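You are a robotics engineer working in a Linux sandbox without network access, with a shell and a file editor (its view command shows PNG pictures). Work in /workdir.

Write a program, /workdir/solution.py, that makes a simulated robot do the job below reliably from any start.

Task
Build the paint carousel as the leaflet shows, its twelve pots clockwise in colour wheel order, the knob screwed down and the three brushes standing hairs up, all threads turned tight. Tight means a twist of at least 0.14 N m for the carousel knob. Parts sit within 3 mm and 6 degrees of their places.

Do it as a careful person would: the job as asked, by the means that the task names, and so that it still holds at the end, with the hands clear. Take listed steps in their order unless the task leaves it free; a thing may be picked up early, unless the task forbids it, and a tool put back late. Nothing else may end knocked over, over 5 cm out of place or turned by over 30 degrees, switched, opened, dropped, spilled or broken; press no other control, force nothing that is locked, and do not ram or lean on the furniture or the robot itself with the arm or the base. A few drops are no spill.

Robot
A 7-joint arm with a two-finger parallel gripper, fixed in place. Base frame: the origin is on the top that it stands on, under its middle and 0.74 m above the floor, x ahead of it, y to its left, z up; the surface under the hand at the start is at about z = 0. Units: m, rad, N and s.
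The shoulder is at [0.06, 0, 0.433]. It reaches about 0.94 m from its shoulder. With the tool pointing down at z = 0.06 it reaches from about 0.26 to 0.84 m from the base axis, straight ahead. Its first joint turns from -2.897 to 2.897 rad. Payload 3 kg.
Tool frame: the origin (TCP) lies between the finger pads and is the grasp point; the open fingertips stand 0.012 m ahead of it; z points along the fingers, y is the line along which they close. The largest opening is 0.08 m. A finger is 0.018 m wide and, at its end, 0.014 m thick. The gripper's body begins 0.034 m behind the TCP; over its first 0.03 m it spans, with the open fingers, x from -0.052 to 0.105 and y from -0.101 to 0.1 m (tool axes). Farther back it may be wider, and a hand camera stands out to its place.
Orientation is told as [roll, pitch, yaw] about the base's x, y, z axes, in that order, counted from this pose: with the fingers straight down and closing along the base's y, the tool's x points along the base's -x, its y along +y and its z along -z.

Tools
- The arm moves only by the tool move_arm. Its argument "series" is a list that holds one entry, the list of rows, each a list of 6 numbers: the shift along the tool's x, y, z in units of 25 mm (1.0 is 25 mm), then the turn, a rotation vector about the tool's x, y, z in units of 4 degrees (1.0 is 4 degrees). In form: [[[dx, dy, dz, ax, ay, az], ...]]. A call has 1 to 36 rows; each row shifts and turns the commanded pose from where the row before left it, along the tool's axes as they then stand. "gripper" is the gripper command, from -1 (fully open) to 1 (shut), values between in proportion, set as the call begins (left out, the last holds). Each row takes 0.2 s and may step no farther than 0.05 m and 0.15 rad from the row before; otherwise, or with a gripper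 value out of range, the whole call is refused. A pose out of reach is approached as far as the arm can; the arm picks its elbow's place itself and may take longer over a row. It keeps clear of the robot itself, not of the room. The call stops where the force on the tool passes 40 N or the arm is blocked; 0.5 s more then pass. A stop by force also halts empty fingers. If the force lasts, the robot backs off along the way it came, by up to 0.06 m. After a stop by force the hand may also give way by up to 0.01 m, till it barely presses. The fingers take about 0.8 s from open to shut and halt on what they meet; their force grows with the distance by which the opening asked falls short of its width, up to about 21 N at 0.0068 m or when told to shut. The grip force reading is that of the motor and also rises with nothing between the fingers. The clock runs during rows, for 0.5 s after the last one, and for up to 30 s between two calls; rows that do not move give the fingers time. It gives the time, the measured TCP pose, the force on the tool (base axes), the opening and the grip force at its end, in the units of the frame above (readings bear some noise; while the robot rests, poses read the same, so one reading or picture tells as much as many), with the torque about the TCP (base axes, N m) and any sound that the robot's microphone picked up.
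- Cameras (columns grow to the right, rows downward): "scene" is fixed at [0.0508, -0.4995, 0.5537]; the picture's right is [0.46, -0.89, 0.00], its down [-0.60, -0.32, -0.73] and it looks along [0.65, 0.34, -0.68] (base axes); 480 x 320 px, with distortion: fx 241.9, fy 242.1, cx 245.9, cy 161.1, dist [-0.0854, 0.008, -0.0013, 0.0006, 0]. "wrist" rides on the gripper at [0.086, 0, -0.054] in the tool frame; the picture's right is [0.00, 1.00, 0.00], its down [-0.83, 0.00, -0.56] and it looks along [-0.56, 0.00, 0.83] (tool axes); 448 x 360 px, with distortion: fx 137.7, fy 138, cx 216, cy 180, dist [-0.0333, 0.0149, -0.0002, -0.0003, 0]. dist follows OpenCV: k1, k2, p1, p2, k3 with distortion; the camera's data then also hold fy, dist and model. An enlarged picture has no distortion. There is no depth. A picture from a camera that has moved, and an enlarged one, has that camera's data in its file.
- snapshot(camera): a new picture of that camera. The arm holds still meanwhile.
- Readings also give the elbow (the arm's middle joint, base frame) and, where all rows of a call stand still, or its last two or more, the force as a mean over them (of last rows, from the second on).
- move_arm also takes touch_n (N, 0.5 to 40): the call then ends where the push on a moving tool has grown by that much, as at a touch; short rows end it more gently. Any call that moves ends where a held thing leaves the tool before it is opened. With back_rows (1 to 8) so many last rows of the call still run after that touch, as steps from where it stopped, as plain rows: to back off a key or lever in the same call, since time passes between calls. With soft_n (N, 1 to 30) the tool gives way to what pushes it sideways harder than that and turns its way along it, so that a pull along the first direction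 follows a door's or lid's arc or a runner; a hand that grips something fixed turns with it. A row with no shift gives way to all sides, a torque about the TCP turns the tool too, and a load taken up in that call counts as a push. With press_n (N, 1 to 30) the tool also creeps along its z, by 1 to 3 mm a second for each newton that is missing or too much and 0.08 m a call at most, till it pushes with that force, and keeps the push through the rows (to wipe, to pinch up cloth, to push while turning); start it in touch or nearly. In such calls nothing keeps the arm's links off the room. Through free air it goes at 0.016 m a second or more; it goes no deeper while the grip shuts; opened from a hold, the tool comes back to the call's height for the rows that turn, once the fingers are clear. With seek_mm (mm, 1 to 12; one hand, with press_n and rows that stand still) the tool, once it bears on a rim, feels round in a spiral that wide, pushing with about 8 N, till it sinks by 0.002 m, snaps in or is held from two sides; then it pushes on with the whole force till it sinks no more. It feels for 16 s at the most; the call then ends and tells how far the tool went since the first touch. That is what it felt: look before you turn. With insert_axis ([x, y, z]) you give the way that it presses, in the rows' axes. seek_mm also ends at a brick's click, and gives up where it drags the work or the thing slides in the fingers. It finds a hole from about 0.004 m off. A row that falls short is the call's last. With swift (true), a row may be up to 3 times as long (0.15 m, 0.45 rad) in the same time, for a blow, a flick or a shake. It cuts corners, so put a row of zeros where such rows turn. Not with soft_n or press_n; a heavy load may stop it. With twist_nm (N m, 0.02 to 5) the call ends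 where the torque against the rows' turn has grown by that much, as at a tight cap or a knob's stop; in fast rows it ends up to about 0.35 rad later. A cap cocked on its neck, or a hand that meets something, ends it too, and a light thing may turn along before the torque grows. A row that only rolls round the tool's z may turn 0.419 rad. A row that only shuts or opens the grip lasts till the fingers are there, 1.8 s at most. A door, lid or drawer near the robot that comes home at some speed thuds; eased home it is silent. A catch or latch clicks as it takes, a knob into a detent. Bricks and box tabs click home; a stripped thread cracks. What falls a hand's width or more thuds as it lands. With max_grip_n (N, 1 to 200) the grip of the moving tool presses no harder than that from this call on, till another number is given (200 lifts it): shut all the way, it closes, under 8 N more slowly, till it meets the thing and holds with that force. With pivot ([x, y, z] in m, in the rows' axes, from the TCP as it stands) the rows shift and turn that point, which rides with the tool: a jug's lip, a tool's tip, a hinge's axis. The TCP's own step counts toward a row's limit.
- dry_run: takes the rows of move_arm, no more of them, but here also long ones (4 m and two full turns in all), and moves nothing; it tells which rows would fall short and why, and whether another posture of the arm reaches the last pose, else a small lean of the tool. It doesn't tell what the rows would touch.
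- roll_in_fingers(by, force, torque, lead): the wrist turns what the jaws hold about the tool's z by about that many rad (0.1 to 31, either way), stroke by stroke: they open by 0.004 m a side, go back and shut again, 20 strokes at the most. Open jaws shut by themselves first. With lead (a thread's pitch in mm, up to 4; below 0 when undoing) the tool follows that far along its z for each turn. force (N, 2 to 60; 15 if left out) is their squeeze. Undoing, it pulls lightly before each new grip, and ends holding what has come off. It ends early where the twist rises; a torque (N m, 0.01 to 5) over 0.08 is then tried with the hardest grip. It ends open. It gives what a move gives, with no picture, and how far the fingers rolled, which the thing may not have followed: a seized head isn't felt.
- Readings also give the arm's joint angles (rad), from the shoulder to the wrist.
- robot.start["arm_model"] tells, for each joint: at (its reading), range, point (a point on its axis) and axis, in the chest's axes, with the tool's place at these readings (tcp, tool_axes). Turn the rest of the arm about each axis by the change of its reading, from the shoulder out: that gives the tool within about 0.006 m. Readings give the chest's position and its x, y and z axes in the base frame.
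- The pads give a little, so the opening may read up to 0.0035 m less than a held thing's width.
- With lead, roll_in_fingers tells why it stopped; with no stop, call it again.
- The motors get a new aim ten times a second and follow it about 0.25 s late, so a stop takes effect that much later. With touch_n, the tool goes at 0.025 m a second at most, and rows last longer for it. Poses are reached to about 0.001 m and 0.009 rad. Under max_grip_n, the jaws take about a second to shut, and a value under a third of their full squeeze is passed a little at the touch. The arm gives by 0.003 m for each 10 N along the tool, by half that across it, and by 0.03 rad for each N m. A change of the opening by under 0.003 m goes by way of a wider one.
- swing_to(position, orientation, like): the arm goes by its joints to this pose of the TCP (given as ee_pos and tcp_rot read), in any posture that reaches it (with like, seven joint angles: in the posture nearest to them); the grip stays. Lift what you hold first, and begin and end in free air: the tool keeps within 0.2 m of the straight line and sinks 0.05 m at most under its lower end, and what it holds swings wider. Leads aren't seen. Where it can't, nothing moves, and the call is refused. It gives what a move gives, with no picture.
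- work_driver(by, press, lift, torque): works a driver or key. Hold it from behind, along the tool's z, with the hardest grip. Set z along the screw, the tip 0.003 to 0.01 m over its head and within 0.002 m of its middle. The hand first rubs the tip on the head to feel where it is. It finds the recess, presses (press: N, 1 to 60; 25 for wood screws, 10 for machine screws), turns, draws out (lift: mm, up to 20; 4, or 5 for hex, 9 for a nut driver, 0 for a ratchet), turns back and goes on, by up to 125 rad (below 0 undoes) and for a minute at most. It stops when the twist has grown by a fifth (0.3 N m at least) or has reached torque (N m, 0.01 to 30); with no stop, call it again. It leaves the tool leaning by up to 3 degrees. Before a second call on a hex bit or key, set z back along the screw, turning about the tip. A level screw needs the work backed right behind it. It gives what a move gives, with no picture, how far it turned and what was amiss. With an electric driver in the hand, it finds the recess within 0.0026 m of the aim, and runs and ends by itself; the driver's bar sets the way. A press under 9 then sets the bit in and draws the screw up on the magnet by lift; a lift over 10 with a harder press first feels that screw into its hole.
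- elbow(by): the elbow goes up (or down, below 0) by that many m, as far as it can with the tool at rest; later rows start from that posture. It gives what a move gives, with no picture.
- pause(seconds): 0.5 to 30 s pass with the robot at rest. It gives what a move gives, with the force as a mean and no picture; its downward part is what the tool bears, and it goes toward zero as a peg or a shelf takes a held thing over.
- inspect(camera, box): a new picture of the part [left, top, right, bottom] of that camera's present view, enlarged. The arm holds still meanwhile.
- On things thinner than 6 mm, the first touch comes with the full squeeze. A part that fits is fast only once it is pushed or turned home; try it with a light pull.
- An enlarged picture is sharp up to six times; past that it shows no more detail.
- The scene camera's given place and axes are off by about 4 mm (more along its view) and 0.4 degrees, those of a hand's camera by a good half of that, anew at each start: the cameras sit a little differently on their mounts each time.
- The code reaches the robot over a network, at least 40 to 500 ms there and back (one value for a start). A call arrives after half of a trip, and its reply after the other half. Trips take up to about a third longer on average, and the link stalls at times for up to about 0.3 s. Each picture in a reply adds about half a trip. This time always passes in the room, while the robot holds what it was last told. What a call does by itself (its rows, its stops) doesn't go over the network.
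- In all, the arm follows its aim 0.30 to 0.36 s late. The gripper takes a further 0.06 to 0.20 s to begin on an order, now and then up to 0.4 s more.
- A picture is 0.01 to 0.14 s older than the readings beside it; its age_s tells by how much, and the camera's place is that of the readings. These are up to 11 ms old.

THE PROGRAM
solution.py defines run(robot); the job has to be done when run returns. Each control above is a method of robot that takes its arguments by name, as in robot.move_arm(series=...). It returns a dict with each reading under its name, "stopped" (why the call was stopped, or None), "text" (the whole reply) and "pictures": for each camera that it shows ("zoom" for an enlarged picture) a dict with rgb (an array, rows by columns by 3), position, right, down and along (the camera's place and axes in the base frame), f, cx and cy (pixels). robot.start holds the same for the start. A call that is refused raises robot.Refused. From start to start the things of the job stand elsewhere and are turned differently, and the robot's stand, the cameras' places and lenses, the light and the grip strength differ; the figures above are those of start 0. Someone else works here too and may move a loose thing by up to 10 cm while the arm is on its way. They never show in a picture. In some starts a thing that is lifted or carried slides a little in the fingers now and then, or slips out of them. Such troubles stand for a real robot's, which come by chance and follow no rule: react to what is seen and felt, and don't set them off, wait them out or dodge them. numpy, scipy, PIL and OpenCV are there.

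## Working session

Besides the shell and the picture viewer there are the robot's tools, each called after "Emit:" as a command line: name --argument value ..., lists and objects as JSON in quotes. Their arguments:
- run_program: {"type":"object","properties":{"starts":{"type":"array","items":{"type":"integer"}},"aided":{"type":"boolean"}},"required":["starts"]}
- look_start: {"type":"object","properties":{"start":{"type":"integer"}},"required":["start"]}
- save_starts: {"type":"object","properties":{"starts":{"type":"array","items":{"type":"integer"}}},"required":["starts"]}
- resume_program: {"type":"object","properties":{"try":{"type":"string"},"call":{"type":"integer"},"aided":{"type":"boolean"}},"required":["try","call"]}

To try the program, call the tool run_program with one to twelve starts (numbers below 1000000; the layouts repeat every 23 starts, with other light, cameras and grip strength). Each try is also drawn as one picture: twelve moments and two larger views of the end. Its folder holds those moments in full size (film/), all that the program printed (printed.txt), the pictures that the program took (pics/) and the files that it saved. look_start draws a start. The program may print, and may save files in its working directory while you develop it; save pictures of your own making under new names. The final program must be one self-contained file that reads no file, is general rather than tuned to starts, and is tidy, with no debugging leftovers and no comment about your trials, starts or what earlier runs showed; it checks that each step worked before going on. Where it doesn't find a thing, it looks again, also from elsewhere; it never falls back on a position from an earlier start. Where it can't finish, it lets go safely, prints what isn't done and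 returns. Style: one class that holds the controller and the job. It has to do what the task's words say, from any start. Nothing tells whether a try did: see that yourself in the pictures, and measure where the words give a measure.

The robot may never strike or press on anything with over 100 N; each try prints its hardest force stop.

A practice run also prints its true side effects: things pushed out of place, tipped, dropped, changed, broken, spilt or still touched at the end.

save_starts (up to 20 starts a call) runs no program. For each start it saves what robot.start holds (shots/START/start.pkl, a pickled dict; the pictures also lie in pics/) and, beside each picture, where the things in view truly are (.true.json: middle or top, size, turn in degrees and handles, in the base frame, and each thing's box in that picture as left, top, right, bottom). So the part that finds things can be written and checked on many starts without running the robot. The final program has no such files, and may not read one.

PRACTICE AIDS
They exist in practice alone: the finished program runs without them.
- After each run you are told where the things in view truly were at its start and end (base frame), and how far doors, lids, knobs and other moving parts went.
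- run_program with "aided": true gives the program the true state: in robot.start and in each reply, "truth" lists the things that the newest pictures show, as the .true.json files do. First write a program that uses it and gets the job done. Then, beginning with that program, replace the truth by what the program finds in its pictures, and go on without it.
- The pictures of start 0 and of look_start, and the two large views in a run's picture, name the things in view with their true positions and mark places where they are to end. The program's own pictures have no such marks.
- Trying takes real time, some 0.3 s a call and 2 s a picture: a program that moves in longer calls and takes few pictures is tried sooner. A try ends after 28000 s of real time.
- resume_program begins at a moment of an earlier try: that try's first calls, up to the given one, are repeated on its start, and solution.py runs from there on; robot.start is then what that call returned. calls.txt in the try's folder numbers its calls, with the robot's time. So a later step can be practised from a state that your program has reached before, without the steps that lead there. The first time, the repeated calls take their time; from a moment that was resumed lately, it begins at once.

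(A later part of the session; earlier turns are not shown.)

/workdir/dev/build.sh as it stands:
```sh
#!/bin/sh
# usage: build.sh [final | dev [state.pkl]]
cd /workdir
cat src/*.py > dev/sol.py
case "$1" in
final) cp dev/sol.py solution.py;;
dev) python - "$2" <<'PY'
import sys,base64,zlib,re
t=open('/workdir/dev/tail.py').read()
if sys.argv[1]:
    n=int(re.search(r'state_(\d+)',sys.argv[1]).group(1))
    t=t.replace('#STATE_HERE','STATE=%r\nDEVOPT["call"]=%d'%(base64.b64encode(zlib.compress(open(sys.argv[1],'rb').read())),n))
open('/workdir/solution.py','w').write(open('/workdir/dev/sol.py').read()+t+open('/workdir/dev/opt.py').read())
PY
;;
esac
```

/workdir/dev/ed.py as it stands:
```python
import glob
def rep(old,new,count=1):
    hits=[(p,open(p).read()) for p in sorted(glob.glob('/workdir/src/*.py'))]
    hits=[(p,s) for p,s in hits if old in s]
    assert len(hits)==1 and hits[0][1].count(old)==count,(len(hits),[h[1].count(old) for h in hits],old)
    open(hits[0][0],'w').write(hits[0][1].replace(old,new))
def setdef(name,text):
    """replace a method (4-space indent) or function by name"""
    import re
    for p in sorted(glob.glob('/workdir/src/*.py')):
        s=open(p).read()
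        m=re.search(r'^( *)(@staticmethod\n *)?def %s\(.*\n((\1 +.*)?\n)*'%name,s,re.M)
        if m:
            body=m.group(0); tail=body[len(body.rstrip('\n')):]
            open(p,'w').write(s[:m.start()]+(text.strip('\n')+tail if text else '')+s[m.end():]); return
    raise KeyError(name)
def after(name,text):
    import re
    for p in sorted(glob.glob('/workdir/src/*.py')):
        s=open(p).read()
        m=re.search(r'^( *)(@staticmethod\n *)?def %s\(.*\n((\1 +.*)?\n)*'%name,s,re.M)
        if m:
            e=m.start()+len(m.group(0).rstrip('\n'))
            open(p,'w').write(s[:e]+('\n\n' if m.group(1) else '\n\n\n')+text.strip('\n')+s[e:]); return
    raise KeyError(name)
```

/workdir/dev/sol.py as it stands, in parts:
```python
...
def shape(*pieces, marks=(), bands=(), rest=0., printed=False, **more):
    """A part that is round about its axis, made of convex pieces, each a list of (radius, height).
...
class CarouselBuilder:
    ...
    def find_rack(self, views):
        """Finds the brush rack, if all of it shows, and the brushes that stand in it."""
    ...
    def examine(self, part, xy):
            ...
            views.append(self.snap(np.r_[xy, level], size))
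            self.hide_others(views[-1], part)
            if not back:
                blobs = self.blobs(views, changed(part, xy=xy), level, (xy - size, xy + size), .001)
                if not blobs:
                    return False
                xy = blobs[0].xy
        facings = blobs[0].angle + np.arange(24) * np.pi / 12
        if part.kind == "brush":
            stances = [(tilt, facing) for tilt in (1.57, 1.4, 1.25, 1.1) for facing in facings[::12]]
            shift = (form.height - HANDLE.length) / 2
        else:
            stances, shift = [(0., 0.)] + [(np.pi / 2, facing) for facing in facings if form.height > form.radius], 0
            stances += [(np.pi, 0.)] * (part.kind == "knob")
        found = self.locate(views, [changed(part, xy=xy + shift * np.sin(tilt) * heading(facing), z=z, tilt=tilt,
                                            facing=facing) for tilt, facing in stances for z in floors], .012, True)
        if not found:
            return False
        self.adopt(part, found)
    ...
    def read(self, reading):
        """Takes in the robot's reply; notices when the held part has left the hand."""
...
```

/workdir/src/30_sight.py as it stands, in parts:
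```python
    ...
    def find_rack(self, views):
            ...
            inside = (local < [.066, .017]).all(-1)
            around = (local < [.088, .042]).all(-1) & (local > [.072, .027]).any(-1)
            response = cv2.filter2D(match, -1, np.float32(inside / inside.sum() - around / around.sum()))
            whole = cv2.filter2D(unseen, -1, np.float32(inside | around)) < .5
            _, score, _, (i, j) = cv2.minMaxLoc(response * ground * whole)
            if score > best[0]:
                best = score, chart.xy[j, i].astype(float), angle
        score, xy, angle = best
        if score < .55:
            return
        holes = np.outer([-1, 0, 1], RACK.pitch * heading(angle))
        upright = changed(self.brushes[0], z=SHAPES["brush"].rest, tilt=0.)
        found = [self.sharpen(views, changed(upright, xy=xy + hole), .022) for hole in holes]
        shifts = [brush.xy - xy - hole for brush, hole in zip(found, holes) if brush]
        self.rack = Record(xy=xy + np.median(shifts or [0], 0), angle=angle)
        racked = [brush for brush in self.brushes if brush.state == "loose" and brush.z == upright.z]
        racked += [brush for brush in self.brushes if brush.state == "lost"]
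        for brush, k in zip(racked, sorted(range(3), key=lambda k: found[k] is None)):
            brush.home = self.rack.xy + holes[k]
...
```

```bash
cd /workdir/dev; python - <<'E'
from ed import *
rep("        if score < .55:\n            return\n","        if score < (.8 if self.rack else .55):\n            return\n")
E
cd ..; sh dev/build.sh dev; cd dev; timeout 560 python a44.py 2>&1 | tail -70
```

```text
115 36 15 0.92 [ 0.4666 -0.2356] [ 0.4667 -0.2358] ['loo[ 0.426 -0.261]', 'loo[ 0.467 -0.236]', 'loo[ 0.508 -0.211]']
115 625 2 0.00 [ 0.4666 -0.2356] None ['los[0.688 0.344]', 'loo[ 0.467 -0.236]', 'loo[ 0.508 -0.211]']
115 693 2 0.00 [0.476 0.606] None ['los[0.688 0.344]', 'loo[ 0.467 -0.236]', 'loo[ 0.508 -0.211]']
115 761 2 0.00 [0.476 0.606] None ['los[0.688 0.344]', 'loo[ 0.467 -0.236]', 'loo[ 0.508 -0.211]']
115 878 2 0.96 [ 0.4678 -0.2356] [ 0.467  -0.2365] ['mou[0.564 0.041]', 'mou[0.594 0.026]', 'loo[ 0.508 -0.211]']
115 928 2 0.00 [ 0.4678 -0.2356] None ['mou[0.564 0.04 ]', 'mou[0.594 0.025]', 'los[0.688 0.344]']
116 41 18 0.92 [0.5006 0.1017] [0.5008 0.1017] ['loo[0.503 0.054]', 'loo[0.501 0.102]', 'loo[0.499 0.15 ]']
116 708 2 -0.00 [0.5006 0.1017] None ['los[0.04  0.408]', 'loo[0.501 0.102]', 'loo[0.499 0.15 ]']
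116 823 2 0.25 [0.447 0.448] None ['mou[0.322 0.495]', 'los[0.04  0.408]', 'loo[0.499 0.15 ]']
116 939 2 0.00 [0.447 0.448] None ['mou[0.322 0.495]', 'mou[0.354 0.506]', 'los[0.04  0.408]']
118 41 18 0.92 [0.4725 0.0451] [0.4726 0.0452] ['loo[ 0.471 -0.003]', 'loo[0.473 0.045]', 'loo[0.474 0.093]']
119 39 18 0.97 [ 0.1388 -0.4422] [ 0.1388 -0.4423] ['loo[ 0.091 -0.447]', 'loo[ 0.139 -0.442]', 'loo[ 0.187 -0.438]']
121 40 18 0.90 [ 0.357  -0.1717] [ 0.357  -0.1717] ['loo[ 0.323 -0.204]', 'loo[ 0.357 -0.172]', 'loo[ 0.391 -0.139]']
122 39 18 0.94 [ 0.4074 -0.1082] [ 0.4074 -0.1082] ['loo[ 0.379 -0.147]', 'loo[ 0.407 -0.108]', 'loo[ 0.436 -0.07 ]']
122 875 2 0.00 [ 0.4074 -0.1082] None ['mou[0.553 0.104]', 'los[0.656 0.396]', 'loo[ 0.436 -0.07 ]']
126 37 15 0.91 [0.4484 0.1053] [0.4484 0.1052] ['loo[0.458 0.058]', 'loo[0.448 0.105]', 'loo[0.439 0.152]']
127 38 18 0.94 [ 0.3283 -0.3154] [ 0.3283 -0.3153] ['loo[ 0.287 -0.339]', 'loo[ 0.328 -0.315]', 'loo[ 0.37  -0.292]']
127 670 2 0.00 [ 0.3283 -0.3154] None ['los[0.632 0.296]', 'loo[ 0.328 -0.315]', 'loo[ 0.37  -0.292]']
127 698 2 0.44 [0.186 0.316] None ['los[0.62  0.314]', 'loo[ 0.328 -0.315]', 'loo[ 0.37  -0.292]']
127 806 2 0.34 [0.186 0.316] None ['mou[0.5   0.018]', 'los[0.692 0.256]', 'loo[ 0.37  -0.292]']
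129 39 15 0.93 [ 0.4147 -0.2682] [ 0.4149 -0.2684] ['loo[ 0.379 -0.301]', 'loo[ 0.415 -0.268]', 'loo[ 0.45  -0.236]']
129 670 2 0.00 [ 0.4147 -0.2682] None ['los[0.664 0.344]', 'loo[ 0.415 -0.268]', 'loo[ 0.45  -0.236]']
129 815 2 0.69 [0.331 0.465] None ['mou[0.533 0.067]', 'mou[0.532 0.034]', 'los[0.684 0.324]']
131 43 18 0.87 [0.4039 0.1285] [0.4039 0.1284] ['loo[0.408 0.081]', 'loo[0.404 0.128]', 'loo[0.4   0.176]']
131 749 2 -0.00 [0.4039 0.1285] None ['los[0.088 0.672]', 'loo[0.404 0.128]', 'loo[0.4   0.176]']
131 860 2 -0.00 [-0.145  0.224] None ['mou[0.309 0.479]', 'los[0.088 0.672]', 'loo[0.4   0.176]']
131 930 2 0.10 [0.4189 0.4661] None ['mou[0.308 0.479]', 'mou[0.331 0.456]', 'los[0.395 0.508]']
131 934 2 0.91 [0.405  0.1416] [0.4041 0.1651] ['mou[0.308 0.479]', 'mou[0.331 0.456]', 'loo[0.403 0.189]']
131 1011 2 -0.00 [0.405  0.1416] None ['mou[0.308 0.479]', 'mou[0.331 0.456]', 'los[0.128 0.712]']
132 41 18 0.94 [0.4548 0.1176] [0.4549 0.1177] ['loo[0.458 0.07 ]', 'loo[0.455 0.118]', 'loo[0.452 0.165]']
132 632 2 -0.00 [0.4548 0.1176] None ['los[0.04  0.608]', 'loo[0.455 0.118]', 'loo[0.452 0.166]']
132 718 2 0.17 [0.3777 0.3828] None ['los[0.12  0.668]', 'loo[0.455 0.118]', 'loo[0.341 0.414]']
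132 825 2 0.15 [0.3777 0.3828] None ['mou[0.262 0.405]', 'mou[0.289 0.386]', 'los[0.341 0.414]']
132 828 2 0.73 [0.4549 0.1345] None ['mou[0.262 0.405]', 'mou[0.289 0.386]', 'loo[0.453 0.182]']
132 908 2 0.00 [0.4549 0.1345] None ['mou[0.263 0.405]', 'mou[0.29  0.386]', 'los[0.14  0.688]']
134 37 15 0.93 [0.5862 0.4567] [0.5864 0.4567] ['loo[0.633 0.452]', 'loo[0.586 0.457]', 'loo[0.539 0.461]']
134 793 2 0.68 [0.5862 0.4567] None ['los[0.364 0.04 ]', 'loo[0.586 0.457]', 'loo[0.539 0.461]']
117 39 15 0.95 [0.6185 0.4575] [0.6187 0.4577] ['loo[0.667 0.451]', 'loo[0.618 0.457]', 'loo[0.571 0.464]']
118 41 18 0.91 [0.4724 0.0452] [0.4724 0.0452] ['loo[ 0.471 -0.003]', 'loo[0.472 0.045]', 'loo[0.473 0.093]']
119 39 18 0.97 [ 0.1392 -0.4425] [ 0.1392 -0.4426] ['loo[ 0.091 -0.448]', 'loo[ 0.139 -0.443]', 'loo[ 0.187 -0.438]']
120 33 15 0.93 [0.5935 0.4638] [0.5937 0.4639] ['loo[0.641 0.459]', 'loo[0.594 0.464]', 'loo[0.546 0.469]']
120 688 2 0.34 [0.5935 0.4638] None ['los[0.58 0.2 ]', 'loo[0.593 0.464]', 'loo[0.546 0.469]']
120 751 2 0.03 [0.5457 0.4692] None ['los[0.58 0.2 ]', 'loo[0.546 0.469]', 'loo[0.546 0.469]']
121 40 18 0.89 [ 0.3573 -0.1723] [ 0.3574 -0.1723] ['loo[ 0.323 -0.205]', 'loo[ 0.358 -0.172]', 'loo[ 0.392 -0.14 ]']
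121 652 2 0.00 [ 0.3573 -0.1723] None ['los[0.584 0.416]', 'loo[ 0.358 -0.172]', 'loo[ 0.392 -0.139]']
121 724 2 0.00 [ 0.3573 -0.1723] None ['los[0.644 0.396]', 'loo[ 0.358 -0.172]', 'loo[ 0.392 -0.139]']
121 779 2 0.02 [ 0.3573 -0.1723] None ['los[0.644 0.396]', 'loo[ 0.358 -0.172]', 'loo[ 0.392 -0.139]']
121 852 2 0.00 [ 0.425 -0.081] None ['los[0.644 0.396]', 'loo[ 0.358 -0.172]', 'loo[ 0.392 -0.139]']
123 40 18 0.95 [0.4862 0.1103] [0.4864 0.1104] ['loo[0.479 0.063]', 'loo[0.486 0.111]', 'loo[0.494 0.158]']
124 34 15 0.92 [0.5928 0.4617] [0.593 0.462] ['loo[0.545 0.461]', 'loo[0.593 0.462]', 'loo[0.641 0.464]']
124 893 2 0.00 [0.5928 0.4617] None ['los[0.266 0.333]', 'loo[0.592 0.462]', 'loo[0.641 0.463]']
124 898 2 0.00 [0.5928 0.4617] None ['los[0.266 0.333]', 'loo[0.592 0.462]', 'loo[0.641 0.463]']
124 923 15 0.93 [0.5928 0.4617] [0.5838 0.4569] ['los[0.266 0.333]', 'loo[0.632 0.457]', 'los[0.536 0.457]']
124 950 15 0.95 [0.5928 0.4617] [0.5926 0.4624] ['los[0.266 0.333]', 'loo[0.593 0.462]', 'loo[0.64  0.463]']
124 965 2 0.62 [0.5926 0.4625] None ['los[0.266 0.333]', 'loo[0.593 0.462]', 'loo[0.641 0.463]']
125 41 18 0.94 [0.4761 0.0859] [0.4762 0.086 ] ['loo[0.476 0.038]', 'loo[0.476 0.086]', 'loo[0.476 0.134]']
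126 38 15 0.91 [0.4482 0.1053] [0.4482 0.1053] ['loo[0.458 0.059]', 'loo[0.448 0.105]', 'loo[0.438 0.153]']
128 62 15 0.94 [0.6075 0.4457] [0.6078 0.4437] ['loo[0.652 0.424]', 'loo[0.608 0.444]', 'loo[0.563 0.46 ]']
128 78 15 0.92 [0.6079 0.4469] [0.6079 0.4471] ['loo[0.653 0.429]', 'loo[0.607 0.447]', 'loo[0.563 0.464]']
130 40 18 0.96 [0.4732 0.0599] [0.4733 0.0599] ['loo[0.473 0.012]', 'loo[0.473 0.06 ]', 'loo[0.473 0.108]']
131 43 18 0.87 [0.4041 0.1283] [0.4041 0.1283] ['loo[0.408 0.081]', 'loo[0.404 0.128]', 'loo[0.401 0.176]']
131 765 2 0.21 [0.4041 0.1283] None ['los[0.128 0.712]', 'loo[0.404 0.128]', 'loo[0.4   0.176]']
131 841 2 0.21 [0.392 0.197] None ['los[0.128 0.712]', 'loo[0.404 0.128]', 'loo[0.4   0.176]']
```

```bash
cd /workdir/dev; python - <<'E'
from ed import *
rep("""            if part.kind == "brush":
                self.find_rack(views)
""","""            if part.kind == "brush" and (part.z == part.shape.rest or attempt == 3):
                self.find_rack(views)
""")
E
cd ..; sh dev/build.sh dev; python -m pyflakes dev/sol.py 2>&1 | head; python -c "import ast;ast.parse(open('solution.py').read())"
```

```text
python3.13: No module named pyflakes
```

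Emit:
run_program --starts '[126,120,124,121,131,133,135,136,137,138,139,145]' --aided true

```text
start 126: the program ran to its end; ended at 1779 s after 792 calls; force stops 0; side effects: none; picture: runs/039_start126/film.png
truly, at the start (base frame, m): carousel foot middle [0.306, 0.413, 0.074], turned -87.0 degrees; bronze washer middle [0.195, 0.544, 0.014], turned -100.0 degrees; pot turntable middle [0.229, 0.774, 0.024], turned -150.0 degrees; red paint pot middle [0.648, 0.187, 0.023], turned 105.0 degrees; coral paint pot middle [0.578, 0.122, 0.023], turned -81.0 degrees; orange paint pot middle [0.248, 0.282, 0.023], turned -43.0 degrees; amber paint pot middle [0.422, 0.287, 0.023], turned 172.0 degrees; yellow paint pot middle [0.297, 0.01, 0.023], turned 123.0 degrees; lime paint pot middle [0.314, 0.2, 0.023], turned 43.0 degrees; green paint pot middle [0.173, 0.027, 0.023], turned -87.0 degrees; teal paint pot middle [0.35, 0.081, 0.023], turned -63.0 degrees; blue paint pot middle [0.077, 0.339, 0.023], turned 86.0 degrees; indigo paint pot middle [0.398, -0.043, 0.023], turned -16.0 degrees; violet paint pot middle [0.481, -0.075, 0.023], turned 61.0 degrees; magenta paint pot middle [0.238, -0.084, 0.023], turned -115.0 degrees; spacer sleeve middle [0.181, 0.441, 0.01], turned -116.0 degrees
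truly, at the end (base frame, m): pot turntable middle [0.306, 0.413, 0.051], turned 73.0 degrees; red paint pot middle [0.401, 0.385, 0.054], turned 146.0 degrees; coral paint pot middle [0.374, 0.341, 0.054], turned -44.0 degrees; orange paint pot middle [0.329, 0.317, 0.054], turned -67.0 degrees; amber paint pot middle [0.277, 0.318, 0.054], turned -130.0 degrees; yellow paint pot middle [0.233, 0.346, 0.054], turned 169.0 degrees; lime paint pot middle [0.209, 0.39, 0.054], turned 50.0 degrees; green paint pot middle [0.209, 0.443, 0.054], turned 48.0 degrees; teal paint pot middle [0.237, 0.487, 0.054], turned -23.0 degrees; blue paint pot middle [0.284, 0.512, 0.054], turned 26.0 degrees; indigo paint pot middle [0.335, 0.509, 0.054], turned 13.0 degrees; violet paint pot middle [0.379, 0.482, 0.054], turned 108.0 degrees; magenta paint pot middle [0.404, 0.435, 0.054], turned 16.0 degrees; brush block middle [0.306, 0.413, 0.115], turned 69.0 degrees; stencil brush middle [0.317, 0.399, 0.176], turned -152.0 degrees; stencil brush middle [0.312, 0.432, 0.176], turned 1.0 degrees
Setback: there is no clear way for the arm
Setback: there is no clear way for the arm
Setback: there is no clear way for the arm
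The carousel is built; the knob took 0.23 N m.

start 120: the program ran to its end; ended at 1419 s after 750 calls; force stops 0; side effects: none; picture: runs/039_start120/film.png
truly, at the start (base frame, m): carousel foot middle [0.276, 0.271, 0.074], turned -3.0 degrees; bronze washer middle [0.247, 0.118, 0.014], turned 21.0 degrees; pot turntable middle [-0.039, 0.298, 0.024], turned -176.0 degrees; red paint pot middle [0.633, 0.329, 0.023], turned 64.0 degrees; coral paint pot middle [0.757, 0.424, 0.023], turned -17.0 degrees; orange paint pot middle [0.589, 0.185, 0.023], turned -67.0 degrees; amber paint pot middle [0.439, 0.421, 0.023], turned 34.0 degrees; yellow paint pot middle [0.403, 0.336, 0.023], turned -2.0 degrees; lime paint pot middle [0.706, 0.282, 0.023], turned -140.0 degrees; green paint pot middle [0.506, 0.232, 0.023], turned -65.0 degrees; teal paint pot middle [0.639, 0.594, 0.023], turned -58.0 degrees; blue paint pot middle [0.488, 0.588, 0.023], turned -57.0 degrees; indigo paint pot middle [0.395, 0.26, 0.023], turned -37.0 degrees; violet paint pot middle [0.56, 0.329, 0.023], turned -31.0 degrees; magenta paint pot middle [0.565, 0.261, 0.023], turned -103.0 degrees; spacer sleeve middle [0.268, 0.415, 0.01], turned 65.0 degrees
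truly, at the end (base frame, m): pot turntable middle [0.276, 0.271, 0.051], turned 126.0 degrees; red paint pot middle [0.316, 0.362, 0.054], turned 94.0 degrees; coral paint pot middle [0.357, 0.33, 0.054], turned 121.0 degrees; orange paint pot middle [0.376, 0.282, 0.054], turned -69.0 degrees; amber paint pot middle [0.367, 0.231, 0.054], turned 147.0 degrees; yellow paint pot middle [0.335, 0.191, 0.054], turned -17.0 degrees; lime paint pot middle [0.287, 0.173, 0.054], turned -143.0 degrees; green paint pot middle [0.235, 0.18, 0.054], turned 77.0 degrees; teal paint pot middle [0.196, 0.213, 0.054], turned 130.0 degrees; blue paint pot middle [0.177, 0.261, 0.054], turned 88.0 degrees; indigo paint pot middle [0.185, 0.313, 0.054], turned -11.0 degrees; violet paint pot middle [0.218, 0.353, 0.054], turned 1.0 degrees; magenta paint pot middle [0.266, 0.371, 0.054], turned -114.0 degrees; brush block middle [0.276, 0.271, 0.115], turned 121.0 degrees; stencil brush middle [0.266, 0.288, 0.176], turned -11.0 degrees; stencil brush middle [0.295, 0.271, 0.176], turned 54.0 degrees
The carousel is built; the knob took 0.21 N m.

start 124: the program ran to its end; ended at 1677 s after 832 calls; force stops 0; side effects: none; picture: runs/039_start124/film.png
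truly, at the start (base frame, m): carousel foot middle [0.28, 0.348, 0.074], turned 0.0 degrees; bronze washer middle [0.172, 0.129, 0.014], turned -8.0 degrees; pot turntable middle [-0.045, 0.323, 0.024], turned -13.0 degrees; red paint pot middle [0.762, 0.295, 0.023], turned 45.0 degrees; coral paint pot middle [0.703, 0.508, 0.023], turned 84.0 degrees; orange paint pot middle [0.307, 0.461, 0.023], turned 28.0 degrees; amber paint pot middle [0.49, 0.265, 0.023], turned -121.0 degrees; yellow paint pot middle [0.395, 0.388, 0.023], turned 155.0 degrees; lime paint pot middle [0.801, 0.367, 0.023], turned 36.0 degrees; green paint pot middle [0.417, 0.315, 0.023], turned -91.0 degrees; teal paint pot middle [0.445, 0.115, 0.023], turned 142.0 degrees; blue paint pot middle [0.558, 0.605, 0.023], turned 105.0 degrees; indigo paint pot middle [0.488, 0.382, 0.023], turned -113.0 degrees; violet paint pot middle [0.595, 0.331, 0.023], turned -117.0 degrees; magenta paint pot middle [0.551, 0.39, 0.023], turned -81.0 degrees; spacer sleeve middle [0.208, 0.197, 0.01], turned 108.0 degrees
truly, at the end (base frame, m): pot turntable middle [0.279, 0.348, 0.051], turned -66.0 degrees; red paint pot middle [0.291, 0.448, 0.054], turned 83.0 degrees; coral paint pot middle [0.338, 0.429, 0.054], turned -151.0 degrees; orange paint pot middle [0.37, 0.39, 0.054], turned 10.0 degrees; amber paint pot middle [0.378, 0.339, 0.054], turned -135.0 degrees; yellow paint pot middle [0.36, 0.29, 0.054], turned 121.0 degrees; lime paint pot middle [0.319, 0.257, 0.054], turned -160.0 degrees; green paint pot middle [0.268, 0.248, 0.054], turned -67.0 degrees; teal paint pot middle [0.22, 0.267, 0.054], turned -176.0 degrees; blue paint pot middle [0.187, 0.308, 0.054], turned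 -78.0 degrees; indigo paint pot middle [0.179, 0.359, 0.054], turned -52.0 degrees; violet paint pot middle [0.198, 0.408, 0.054], turned -88.0 degrees; magenta paint pot middle [0.238, 0.44, 0.054], turned -146.0 degrees; brush block middle [0.28, 0.348, 0.115], turned -15.0 degrees; stencil brush middle [0.265, 0.333, 0.176], turned 165.0 degrees; stencil brush middle [0.298, 0.343, 0.176], turned 162.0 degrees
Setback: the orange slipped out of the fingers
Setback: the green slipped out of the fingers
The carousel is built; the knob took 0.24 N m.

start 121: the program ran to its end; ended at 1438 s after 761 calls; force stops 0; side effects: none; picture: runs/039_start121/film.png
truly, at the start (base frame, m): carousel foot middle [0.521, 0.113, 0.074], turned -137.0 degrees; bronze washer middle [0.477, 0.247, 0.014], turned -113.0 degrees; pot turntable middle [0.758, 0.388, 0.024], turned 49.0 degrees; red paint pot middle [0.139, -0.187, 0.023], turned 69.0 degrees; coral paint pot middle [0.278, -0.117, 0.023], turned 23.0 degrees; orange paint pot middle [0.516, 0.359, 0.023], turned -39.0 degrees; amber paint pot middle [0.54, -0.244, 0.023], turned 53.0 degrees; yellow paint pot middle [0.39, -0.047, 0.023], turned 118.0 degrees; lime paint pot middle [0.28, 0.102, 0.023], turned -7.0 degrees; green paint pot middle [0.491, -0.206, 0.023], turned -75.0 degrees; teal paint pot middle [0.32, -0.328, 0.023], turned 170.0 degrees; blue paint pot middle [0.28, -0.022, 0.023], turned -82.0 degrees; indigo paint pot middle [0.461, -0.058, 0.023], turned 66.0 degrees; violet paint pot middle [0.375, 0.071, 0.023], turned -11.0 degrees; magenta paint pot middle [0.164, -0.042, 0.023], turned 69.0 degrees; spacer sleeve middle [0.675, 0.211, 0.01], turned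 -176.0 degrees
truly, at the end (base frame, m): pot turntable middle [0.577, 0.158, 0.051], turned 32.0 degrees; red paint pot middle [0.63, 0.074, 0.054], turned -156.0 degrees; coral paint pot middle [0.581, 0.057, 0.054], turned -87.0 degrees; orange paint pot middle [0.53, 0.068, 0.054], turned -60.0 degrees; amber paint pot middle [0.493, 0.105, 0.054], turned 80.0 degrees; yellow paint pot middle [0.478, 0.154, 0.054], turned 112.0 degrees; lime paint pot middle [0.489, 0.205, 0.054], turned 105.0 degrees; green paint pot middle [0.525, 0.242, 0.054], turned 64.0 degrees; teal paint pot middle [0.573, 0.257, 0.054], turned -114.0 degrees; blue paint pot middle [0.625, 0.246, 0.054], turned -40.0 degrees; indigo paint pot middle [0.662, 0.21, 0.054], turned 61.0 degrees; violet paint pot middle [0.678, 0.161, 0.054], turned -35.0 degrees; magenta paint pot middle [0.666, 0.111, 0.054], turned 178.0 degrees; brush block middle [0.577, 0.158, 0.115], turned 33.0 degrees; stencil brush middle [0.593, 0.168, 0.176], turned -64.0 degrees; stencil brush middle [0.577, 0.139, 0.176], turned -89.0 degrees
Setback: the washer is held up on its way down
The carousel is built; the knob took 0.25 N m.

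start 131: the program ran to its end; ended at 1559 s after 830 calls; force stops 0; side effects: none; picture: runs/039_start131/film.png
truly, at the start (base frame, m): carousel foot middle [0.328, 0.474, 0.074], turned 7.0 degrees; bronze washer middle [0.196, 0.499, 0.014], turned -97.0 degrees; pot turntable middle [0.259, 0.781, 0.024], turned 14.0 degrees; red paint pot middle [0.551, 0.131, 0.023], turned 151.0 degrees; coral paint pot middle [0.479, -0.037, 0.023], turned -179.0 degrees; orange paint pot middle [0.294, 0.283, 0.023], turned 159.0 degrees; amber paint pot middle [0.422, -0.058, 0.023], turned 61.0 degrees; yellow paint pot middle [0.489, 0.049, 0.023], turned -47.0 degrees; lime paint pot middle [0.201, 0.392, 0.023], turned 114.0 degrees; green paint pot middle [0.475, 0.19, 0.023], turned -179.0 degrees; teal paint pot middle [0.222, 0.018, 0.023], turned -124.0 degrees; blue paint pot middle [0.312, 0.202, 0.023], turned -44.0 degrees; indigo paint pot middle [0.267, 0.09, 0.023], turned -112.0 degrees; violet paint pot middle [0.185, 0.291, 0.023], turned -36.0 degrees; magenta paint pot middle [0.209, 0.222, 0.023], turned -19.0 degrees; spacer sleeve middle [0.072, 0.41, 0.01], turned 82.0 degrees
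truly, at the end (base frame, m): pot turntable middle [0.328, 0.473, 0.051], turned -101.0 degrees; red paint pot middle [0.423, 0.505, 0.054], turned -160.0 degrees; coral paint pot middle [0.426, 0.453, 0.054], turned -118.0 degrees; orange paint pot middle [0.402, 0.407, 0.054], turned -145.0 degrees; amber paint pot middle [0.359, 0.378, 0.054], turned 129.0 degrees; yellow paint pot middle [0.308, 0.376, 0.054], turned -20.0 degrees; lime paint pot middle [0.262, 0.399, 0.054], turned 96.0 degrees; green paint pot middle [0.234, 0.44, 0.054], turned 124.0 degrees; teal paint pot middle [0.229, 0.492, 0.054], turned 131.0 degrees; blue paint pot middle [0.253, 0.539, 0.054], turned 24.0 degrees; indigo paint pot middle [0.295, 0.568, 0.054], turned 159.0 degrees; violet paint pot middle [0.348, 0.572, 0.054], turned -90.0 degrees; magenta paint pot middle [0.395, 0.549, 0.054], turned -106.0 degrees; brush block middle [0.327, 0.474, 0.115], turned -67.0 degrees; stencil brush middle [0.339, 0.491, 0.176], turned -23.0 degrees; stencil brush middle [0.335, 0.457, 0.176], turned -75.0 degrees
Setback: the teal slipped out of the fingers
The carousel is built; the knob took 0.25 N m.

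start 133: the program ran to its end; ended at 1572 s after 704 calls; force stops 0; side effects: none; picture: runs/039_start133/film.png
truly, at the start (base frame, m): carousel foot middle [0.451, 0.058, 0.074], turned 94.0 degrees; bronze washer middle [0.499, 0.26, 0.014], turned -152.0 degrees; pot turntable middle [0.693, 0.398, 0.024], turned 120.0 degrees; red paint pot middle [0.239, -0.165, 0.023], turned -58.0 degrees; coral paint pot middle [0.295, -0.313, 0.023], turned -106.0 degrees; orange paint pot middle [0.24, -0.261, 0.023], turned 44.0 degrees; amber paint pot middle [0.313, -0.384, 0.023], turned -40.0 degrees; yellow paint pot middle [0.142, -0.232, 0.023], turned 102.0 degrees; lime paint pot middle [0.52, -0.317, 0.023], turned -177.0 degrees; green paint pot middle [0.466, -0.384, 0.023], turned 145.0 degrees; teal paint pot middle [0.368, -0.115, 0.023], turned -59.0 degrees; blue paint pot middle [0.459, -0.131, 0.023], turned -130.0 degrees; indigo paint pot middle [0.139, -0.33, 0.023], turned 30.0 degrees; violet paint pot middle [0.207, -0.052, 0.023], turned 152.0 degrees; magenta paint pot middle [0.306, -0.197, 0.023], turned 146.0 degrees; spacer sleeve middle [0.66, 0.137, 0.01], turned 79.0 degrees
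truly, at the end (base frame, m): pot turntable middle [0.45, 0.058, 0.051], turned -2.0 degrees; red paint pot middle [0.497, -0.03, 0.054], turned -65.0 degrees; coral paint pot middle [0.447, -0.041, 0.054], turned -39.0 degrees; orange paint pot middle [0.398, -0.026, 0.054], turned 91.0 degrees; amber paint pot middle [0.362, 0.012, 0.054], turned 5.0 degrees; yellow paint pot middle [0.35, 0.062, 0.054], turned 173.0 degrees; lime paint pot middle [0.365, 0.112, 0.054], turned -164.0 degrees; green paint pot middle [0.403, 0.147, 0.054], turned -141.0 degrees; teal paint pot middle [0.455, 0.158, 0.054], turned -39.0 degrees; blue paint pot middle [0.503, 0.142, 0.054], turned -68.0 degrees; indigo paint pot middle [0.538, 0.105, 0.054], turned -175.0 degrees; violet paint pot middle [0.549, 0.055, 0.054], turned 89.0 degrees; magenta paint pot middle [0.534, 0.006, 0.054], turned -140.0 degrees; brush block middle [0.451, 0.058, 0.115], turned -61.0 degrees; stencil brush middle [0.461, 0.074, 0.176], turned 138.0 degrees; stencil brush middle [0.461, 0.041, 0.176], turned -66.0 degrees
The carousel is built; the knob took 0.24 N m.

start 135: the program ran to its end; ended at 809 s after 512 calls; force stops 0; side effects: none; picture: runs/039_start135/film.png
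truly, at the start (base frame, m): carousel foot middle [0.278, 0.377, 0.074], turned 8.0 degrees; bronze washer middle [0.173, 0.166, 0.014], turned -5.0 degrees; pot turntable middle [-0.095, 0.326, 0.024], turned -91.0 degrees; red paint pot middle [0.678, 0.418, 0.023], turned 176.0 degrees; coral paint pot middle [0.401, 0.335, 0.023], turned 146.0 degrees; orange paint pot middle [0.476, 0.184, 0.023], turned -172.0 degrees; amber paint pot middle [0.516, 0.349, 0.023], turned 92.0 degrees; yellow paint pot middle [0.673, 0.332, 0.023], turned 46.0 degrees; lime paint pot middle [0.385, 0.18, 0.023], turned 79.0 degrees; green paint pot middle [0.734, 0.372, 0.023], turned 82.0 degrees; teal paint pot middle [0.808, 0.276, 0.023], turned 175.0 degrees; blue paint pot middle [0.317, 0.208, 0.023], turned 178.0 degrees; indigo paint pot middle [0.644, 0.139, 0.023], turned 71.0 degrees; violet paint pot middle [0.421, 0.249, 0.023], turned -108.0 degrees; magenta paint pot middle [0.598, 0.538, 0.023], turned -133.0 degrees; spacer sleeve middle [0.342, 0.26, 0.01], turned 165.0 degrees
truly, at the end (base frame, m): carousel foot middle [0.278, 0.377, 0.074], turned 8.0 degrees; pot turntable middle [0.278, 0.377, 0.051], turned -123.0 degrees; red paint pot middle [0.284, 0.476, 0.054], turned 133.0 degrees; coral paint pot middle [0.333, 0.462, 0.054], turned -173.0 degrees; orange paint pot middle [0.368, 0.423, 0.054], turned -103.0 degrees; amber paint pot middle [0.379, 0.372, 0.054], turned 108.0 degrees; yellow paint pot middle [0.363, 0.323, 0.054], turned 99.0 degrees; lime paint pot middle [0.324, 0.289, 0.054], turned 99.0 degrees; green paint pot middle [0.273, 0.278, 0.054], turned 75.0 degrees; teal paint pot middle [0.813, 0.341, 0.017], turned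 177.0 degrees; blue paint pot middle [0.317, 0.208, 0.023], turned 178.0 degrees; indigo paint pot middle [0.644, 0.139, 0.023], turned 71.0 degrees; violet paint pot middle [0.421, 0.249, 0.023], turned -108.0 degrees; magenta paint pot middle [0.598, 0.538, 0.023], turned -133.0 degrees; spacer sleeve middle [0.584, 0.002, 0.01], turned 107.0 degrees; brush block middle [0.109, 0.316, 0.02], turned 59.0 degrees
Setback: the yellow slipped out of the fingers
Setback: the arm was held up
Setback: the teal slipped out of the fingers
Setback: the hand cannot get at the teal
Setback: the hand cannot get at the teal
Setback: the hand cannot get at the teal
Setback: the hand cannot get at the teal
Setback: the hand cannot get at the teal
Not done: teal, blue, indigo, violet, magenta, sleeve, block, knob, brush 1, brush 2, brush 3.

start 136: the program ran to its end; ended at 1556 s after 773 calls; force stops 0; side effects: none; picture: runs/039_start136/film.png
truly, at the start (base frame, m): carousel foot middle [0.6, 0.09, 0.074], turned -67.0 degrees; bronze washer middle [0.474, 0.289, 0.014], turned -153.0 degrees; pot turntable middle [0.666, 0.396, 0.024], turned 38.0 degrees; red paint pot middle [0.197, -0.155, 0.023], turned -56.0 degrees; coral paint pot middle [0.41, -0.113, 0.023], turned -71.0 degrees; orange paint pot middle [0.114, -0.222, 0.023], turned -66.0 degrees; amber paint pot middle [0.507, -0.025, 0.023], turned -120.0 degrees; yellow paint pot middle [0.335, 0.024, 0.023], turned 127.0 degrees; lime paint pot middle [0.277, -0.193, 0.023], turned -137.0 degrees; green paint pot middle [0.422, -0.353, 0.023], turned -118.0 degrees; teal paint pot middle [0.441, 0.026, 0.023], turned 11.0 degrees; blue paint pot middle [0.466, 0.175,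 0.023], turned 12.0 degrees; indigo paint pot middle [0.299, -0.116, 0.023], turned -26.0 degrees; violet paint pot middle [0.424, 0.232, 0.023], turned 165.0 degrees; magenta paint pot middle [0.132, -0.309, 0.023], turned -70.0 degrees; spacer sleeve middle [0.288, 0.084, 0.01], turned -21.0 degrees
truly, at the end (base frame, m): pot turntable middle [0.6, 0.09, 0.051], turned -28.0 degrees; red paint pot middle [0.688, 0.042, 0.054], turned 39.0 degrees; coral paint pot middle [0.652, 0.005, 0.054], turned 52.0 degrees; orange paint pot middle [0.602, -0.01, 0.054], turned 23.0 degrees; amber paint pot middle [0.552, 0.003, 0.054], turned -103.0 degrees; yellow paint pot middle [0.514, 0.037, 0.054], turned -61.0 degrees; lime paint pot middle [0.5, 0.086, 0.054], turned -44.0 degrees; green paint pot middle [0.512, 0.138, 0.054], turned -108.0 degrees; teal paint pot middle [0.548, 0.175, 0.054], turned 75.0 degrees; blue paint pot middle [0.598, 0.189, 0.054], turned 80.0 degrees; indigo paint pot middle [0.648, 0.178, 0.054], turned -18.0 degrees; violet paint pot middle [0.686, 0.142, 0.054], turned 159.0 degrees; magenta paint pot middle [0.701, 0.094, 0.054], turned -60.0 degrees; spacer sleeve middle [0.6, 0.09, 0.085], turned -32.0 degrees; brush block middle [0.6, 0.09, 0.115], turned 132.0 degrees; stencil brush middle [0.619, 0.094, 0.176], turned -9.0 degrees
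The carousel is built; the knob took 0.23 N m.

start 137: the program ran to its end; ended at 1863 s after 1094 calls; force stops 0; side effects: none; picture: runs/039_start137/film.png
truly, at the start (base frame, m): carousel foot middle [0.393, 0.293, 0.074], turned 4.0 degrees; bronze washer middle [0.324, 0.493, 0.014], turned -125.0 degrees; pot turntable middle [0.314, 0.676, 0.024], turned -93.0 degrees; red paint pot middle [0.187, 0.132, 0.023], turned -147.0 degrees; coral paint pot middle [0.19, -0.199, 0.023], turned -102.0 degrees; orange paint pot middle [0.163, 0.3, 0.023], turned 54.0 degrees; amber paint pot middle [0.262, -0.027, 0.023], turned -13.0 degrees; yellow paint pot middle [0.5, -0.102, 0.023], turned -44.0 degrees; lime paint pot middle [0.233, 0.343, 0.023], turned 150.0 degrees; green paint pot middle [0.507, -0.011, 0.023], turned 39.0 degrees; teal paint pot middle [0.435, -0.078, 0.023], turned -158.0 degrees; blue paint pot middle [0.343, 0.145, 0.023], turned -106.0 degrees; indigo paint pot middle [0.265, 0.083, 0.023], turned 100.0 degrees; violet paint pot middle [0.267, 0.229, 0.023], turned 2.0 degrees; magenta paint pot middle [0.431, -0.162, 0.023], turned -151.0 degrees; spacer sleeve middle [0.23, 0.284, 0.01], turned -71.0 degrees
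truly, at the end (base frame, m): pot turntable middle [0.393, 0.293, 0.051], turned -159.0 degrees; red paint pot middle [0.485, 0.329, 0.054], turned 35.0 degrees; coral paint pot middle [0.491, 0.279, 0.054], turned -49.0 degrees; orange paint pot middle [0.47, 0.231, 0.054], turned 39.0 degrees; amber paint pot middle [0.428, 0.199, 0.054], turned 159.0 degrees; yellow paint pot middle [0.376, 0.194, 0.054], turned 47.0 degrees; lime paint pot middle [0.33, 0.214, 0.054], turned 154.0 degrees; green paint pot middle [0.298, 0.257, 0.054], turned 165.0 degrees; teal paint pot middle [0.293, 0.309, 0.054], turned -87.0 degrees; blue paint pot middle [0.314, 0.356, 0.054], turned -57.0 degrees; indigo paint pot middle [0.356, 0.386, 0.054], turned 169.0 degrees; violet paint pot middle [0.407, 0.393, 0.054], turned 19.0 degrees; magenta paint pot middle [0.455, 0.371, 0.054], turned -144.0 degrees; brush block middle [0.393, 0.293, 0.115], turned 21.0 degrees; stencil brush middle [0.377, 0.305, 0.176], turned 55.0 degrees; stencil brush middle [0.39, 0.273, 0.176], turned -160.0 degrees
Setback: the brush block was not seen from enough sides
Setback: the brush block was not seen from enough sides
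Setback: the brush block was not seen from enough sides
Setback: the brush block was not seen from enough sides
Setback: the brush block was not seen from enough sides
Setback: the brush block was not seen from enough sides
Setback: the brush block was not seen from enough sides
The carousel is built; the knob took 0.23 N m.

start 138: the program ran to its end; ended at 1552 s after 812 calls; force stops 0; side effects: none; picture: runs/039_start138/film.png
truly, at the start (base frame, m): carousel foot middle [0.583, 0.042, 0.074], turned 143.0 degrees; bronze washer middle [0.498, 0.292, 0.014], turned -122.0 degrees; pot turntable middle [0.681, 0.431, 0.024], turned 63.0 degrees; red paint pot middle [0.452, -0.007, 0.023], turned -112.0 degrees; coral paint pot middle [0.126, -0.32, 0.023], turned 92.0 degrees; orange paint pot middle [0.337, 0.085, 0.023], turned -108.0 degrees; amber paint pot middle [0.257, -0.402, 0.023], turned 137.0 degrees; yellow paint pot middle [0.301, -0.244, 0.023], turned 110.0 degrees; lime paint pot middle [0.301, 0.022, 0.023], turned -151.0 degrees; green paint pot middle [0.48, -0.108, 0.023], turned 104.0 degrees; teal paint pot middle [0.351, -0.118, 0.023], turned -89.0 degrees; blue paint pot middle [0.341, -0.038, 0.023], turned 6.0 degrees; indigo paint pot middle [0.369, -0.199, 0.023], turned -98.0 degrees; violet paint pot middle [0.252, -0.101, 0.023], turned 42.0 degrees; magenta paint pot middle [0.452, -0.386, 0.023], turned -83.0 degrees; spacer sleeve middle [0.445, 0.145, 0.01], turned 120.0 degrees
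truly, at the end (base frame, m): pot turntable middle [0.582, 0.043, 0.051], turned -23.0 degrees; red paint pot middle [0.674, 0.005, 0.054], turned -80.0 degrees; coral paint pot middle [0.642, -0.036, 0.054], turned -113.0 degrees; orange paint pot middle [0.595, -0.056, 0.054], turned -100.0 degrees; amber paint pot middle [0.544, -0.048, 0.054], turned -140.0 degrees; yellow paint pot middle [0.502, -0.017, 0.054], turned 172.0 degrees; lime paint pot middle [0.483, 0.029, 0.054], turned 17.0 degrees; green paint pot middle [0.489, 0.082, 0.054], turned 158.0 degrees; teal paint pot middle [0.521, 0.123, 0.054], turned -33.0 degrees; blue paint pot middle [0.568, 0.142, 0.054], turned 86.0 degrees; indigo paint pot middle [0.62, 0.136, 0.054], turned -10.0 degrees; violet paint pot middle [0.662, 0.104, 0.054], turned -14.0 degrees; magenta paint pot middle [0.681, 0.056, 0.054], turned -148.0 degrees; brush block middle [0.583, 0.042, 0.115], turned -174.0 degrees; stencil brush middle [0.564, 0.041, 0.176], turned 159.0 degrees; stencil brush middle [0.592, 0.06, 0.176], turned 73.0 degrees
Setback: the blue slipped out of the fingers
Setback: the hand touched something on its way in
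Setback: the hand touched something on its way in
Setback: the brush 3 is not where it was
The carousel is built; the knob took 0.22 N m.

start 139: the program ran to its end; ended at 1794 s after 835 calls; force stops 0; side effects: none; picture: runs/039_start139/film.png
truly, at the start (base frame, m): carousel foot middle [0.34, 0.492, 0.074], turned -4.0 degrees; bronze washer middle [0.21, 0.558, 0.014], turned -92.0 degrees; pot turntable middle [0.257, 0.755, 0.024], turned 103.0 degrees; red paint pot middle [0.516, -0.036, 0.023], turned 104.0 degrees; coral paint pot middle [0.582, 0.071, 0.023], turned 12.0 degrees; orange paint pot middle [0.314, 0.347, 0.023], turned -114.0 degrees; amber paint pot middle [0.353, 0.237, 0.023], turned 22.0 degrees; yellow paint pot middle [0.203, 0.152, 0.023], turned 98.0 degrees; lime paint pot middle [0.372, 0.157, 0.023], turned 153.0 degrees; green paint pot middle [0.259, 0.27, 0.023], turned 176.0 degrees; teal paint pot middle [0.335, -0.017, 0.023], turned -42.0 degrees; blue paint pot middle [0.383, -0.096, 0.023], turned 179.0 degrees; indigo paint pot middle [0.428, 0.237, 0.023], turned -67.0 degrees; violet paint pot middle [0.398, -0.004, 0.023], turned -158.0 degrees; magenta paint pot middle [0.251, -0.023, 0.023], turned -18.0 degrees; spacer sleeve middle [0.175, 0.483, 0.01], turned 82.0 degrees
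truly, at the end (base frame, m): pot turntable middle [0.34, 0.492, 0.051], turned -26.0 degrees; red paint pot middle [0.431, 0.45, 0.054], turned 129.0 degrees; coral paint pot middle [0.396, 0.411, 0.054], turned -61.0 degrees; orange paint pot middle [0.348, 0.393, 0.054], turned -150.0 degrees; amber paint pot middle [0.298, 0.403, 0.054], turned 12.0 degrees; yellow paint pot middle [0.256, 0.436, 0.054], turned -125.0 degrees; lime paint pot middle [0.24, 0.485, 0.054], turned -164.0 degrees; green paint pot middle [0.249, 0.536, 0.054], turned -167.0 degrees; teal paint pot middle [0.283, 0.576, 0.054], turned 11.0 degrees; blue paint pot middle [0.333, 0.592, 0.054], turned -129.0 degrees; indigo paint pot middle [0.383, 0.582, 0.054], turned -54.0 degrees; violet paint pot middle [0.422, 0.549, 0.054], turned -135.0 degrees; magenta paint pot middle [0.439, 0.501, 0.054], turned 107.0 degrees; brush block middle [0.339, 0.492, 0.115], turned -1.0 degrees; stencil brush middle [0.331, 0.478, 0.176], turned -147.0 degrees; stencil brush middle [0.331, 0.509, 0.176], turned 121.0 degrees
Setback: the block slipped out of the fingers
The carousel is built; the knob took 0.21 N m.

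start 145: the program ran to its end; ended at 1628 s after 819 calls; force stops 0; side effects: none; picture: runs/039_start145/film.png
truly, at the start (base frame, m): carousel foot middle [0.543, 0.122, 0.074], turned -135.0 degrees; bronze washer middle [0.462, 0.354, 0.014], turned -150.0 degrees; pot turntable middle [0.753, 0.455, 0.024], turned 5.0 degrees; red paint pot middle [0.218, 0.026, 0.023], turned 144.0 degrees; coral paint pot middle [0.459, -0.172, 0.023], turned 126.0 degrees; orange paint pot middle [0.353, 0.208, 0.023], turned 149.0 degrees; amber paint pot middle [0.248, -0.261, 0.023], turned 41.0 degrees; yellow paint pot middle [0.454, 0.034, 0.023], turned 16.0 degrees; lime paint pot middle [0.29, 0.033, 0.023], turned 64.0 degrees; green paint pot middle [0.391, -0.015, 0.023], turned 50.0 degrees; teal paint pot middle [0.265, -0.042, 0.023], turned -147.0 degrees; blue paint pot middle [0.438, 0.188, 0.023], turned 108.0 degrees; indigo paint pot middle [0.219, -0.145, 0.023], turned 143.0 degrees; violet paint pot middle [0.595, 0.016, 0.023], turned -123.0 degrees; magenta paint pot middle [0.41, -0.327, 0.023], turned -103.0 degrees; spacer sleeve middle [0.565, 0.306, 0.01], turned -12.0 degrees
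truly, at the end (base frame, m): pot turntable middle [0.543, 0.122, 0.051], turned -52.0 degrees; red paint pot middle [0.557, 0.023, 0.054], turned 32.0 degrees; coral paint pot middle [0.506, 0.029, 0.054], turned 163.0 degrees; orange paint pot middle [0.464, 0.06, 0.054], turned 120.0 degrees; amber paint pot middle [0.445, 0.108, 0.054], turned 25.0 degrees; yellow paint pot middle [0.451, 0.159, 0.054], turned -17.0 degrees; lime paint pot middle [0.482, 0.201, 0.054], turned -167.0 degrees; green paint pot middle [0.531, 0.221, 0.054], turned -176.0 degrees; teal paint pot middle [0.582, 0.215, 0.054], turned -101.0 degrees; blue paint pot middle [0.623, 0.183, 0.054], turned 87.0 degrees; indigo paint pot middle [0.643, 0.135, 0.054], turned 172.0 degrees; violet paint pot middle [0.637, 0.083, 0.054], turned -137.0 degrees; magenta paint pot middle [0.604, 0.042, 0.054], turned -166.0 degrees; brush block middle [0.543, 0.121, 0.115], turned -61.0 degrees; stencil brush middle [0.524, 0.122, 0.176], turned 68.0 degrees; stencil brush middle [0.553, 0.104, 0.176], turned -127.0 degrees
The carousel is built; the knob took 0.26 N m.
```

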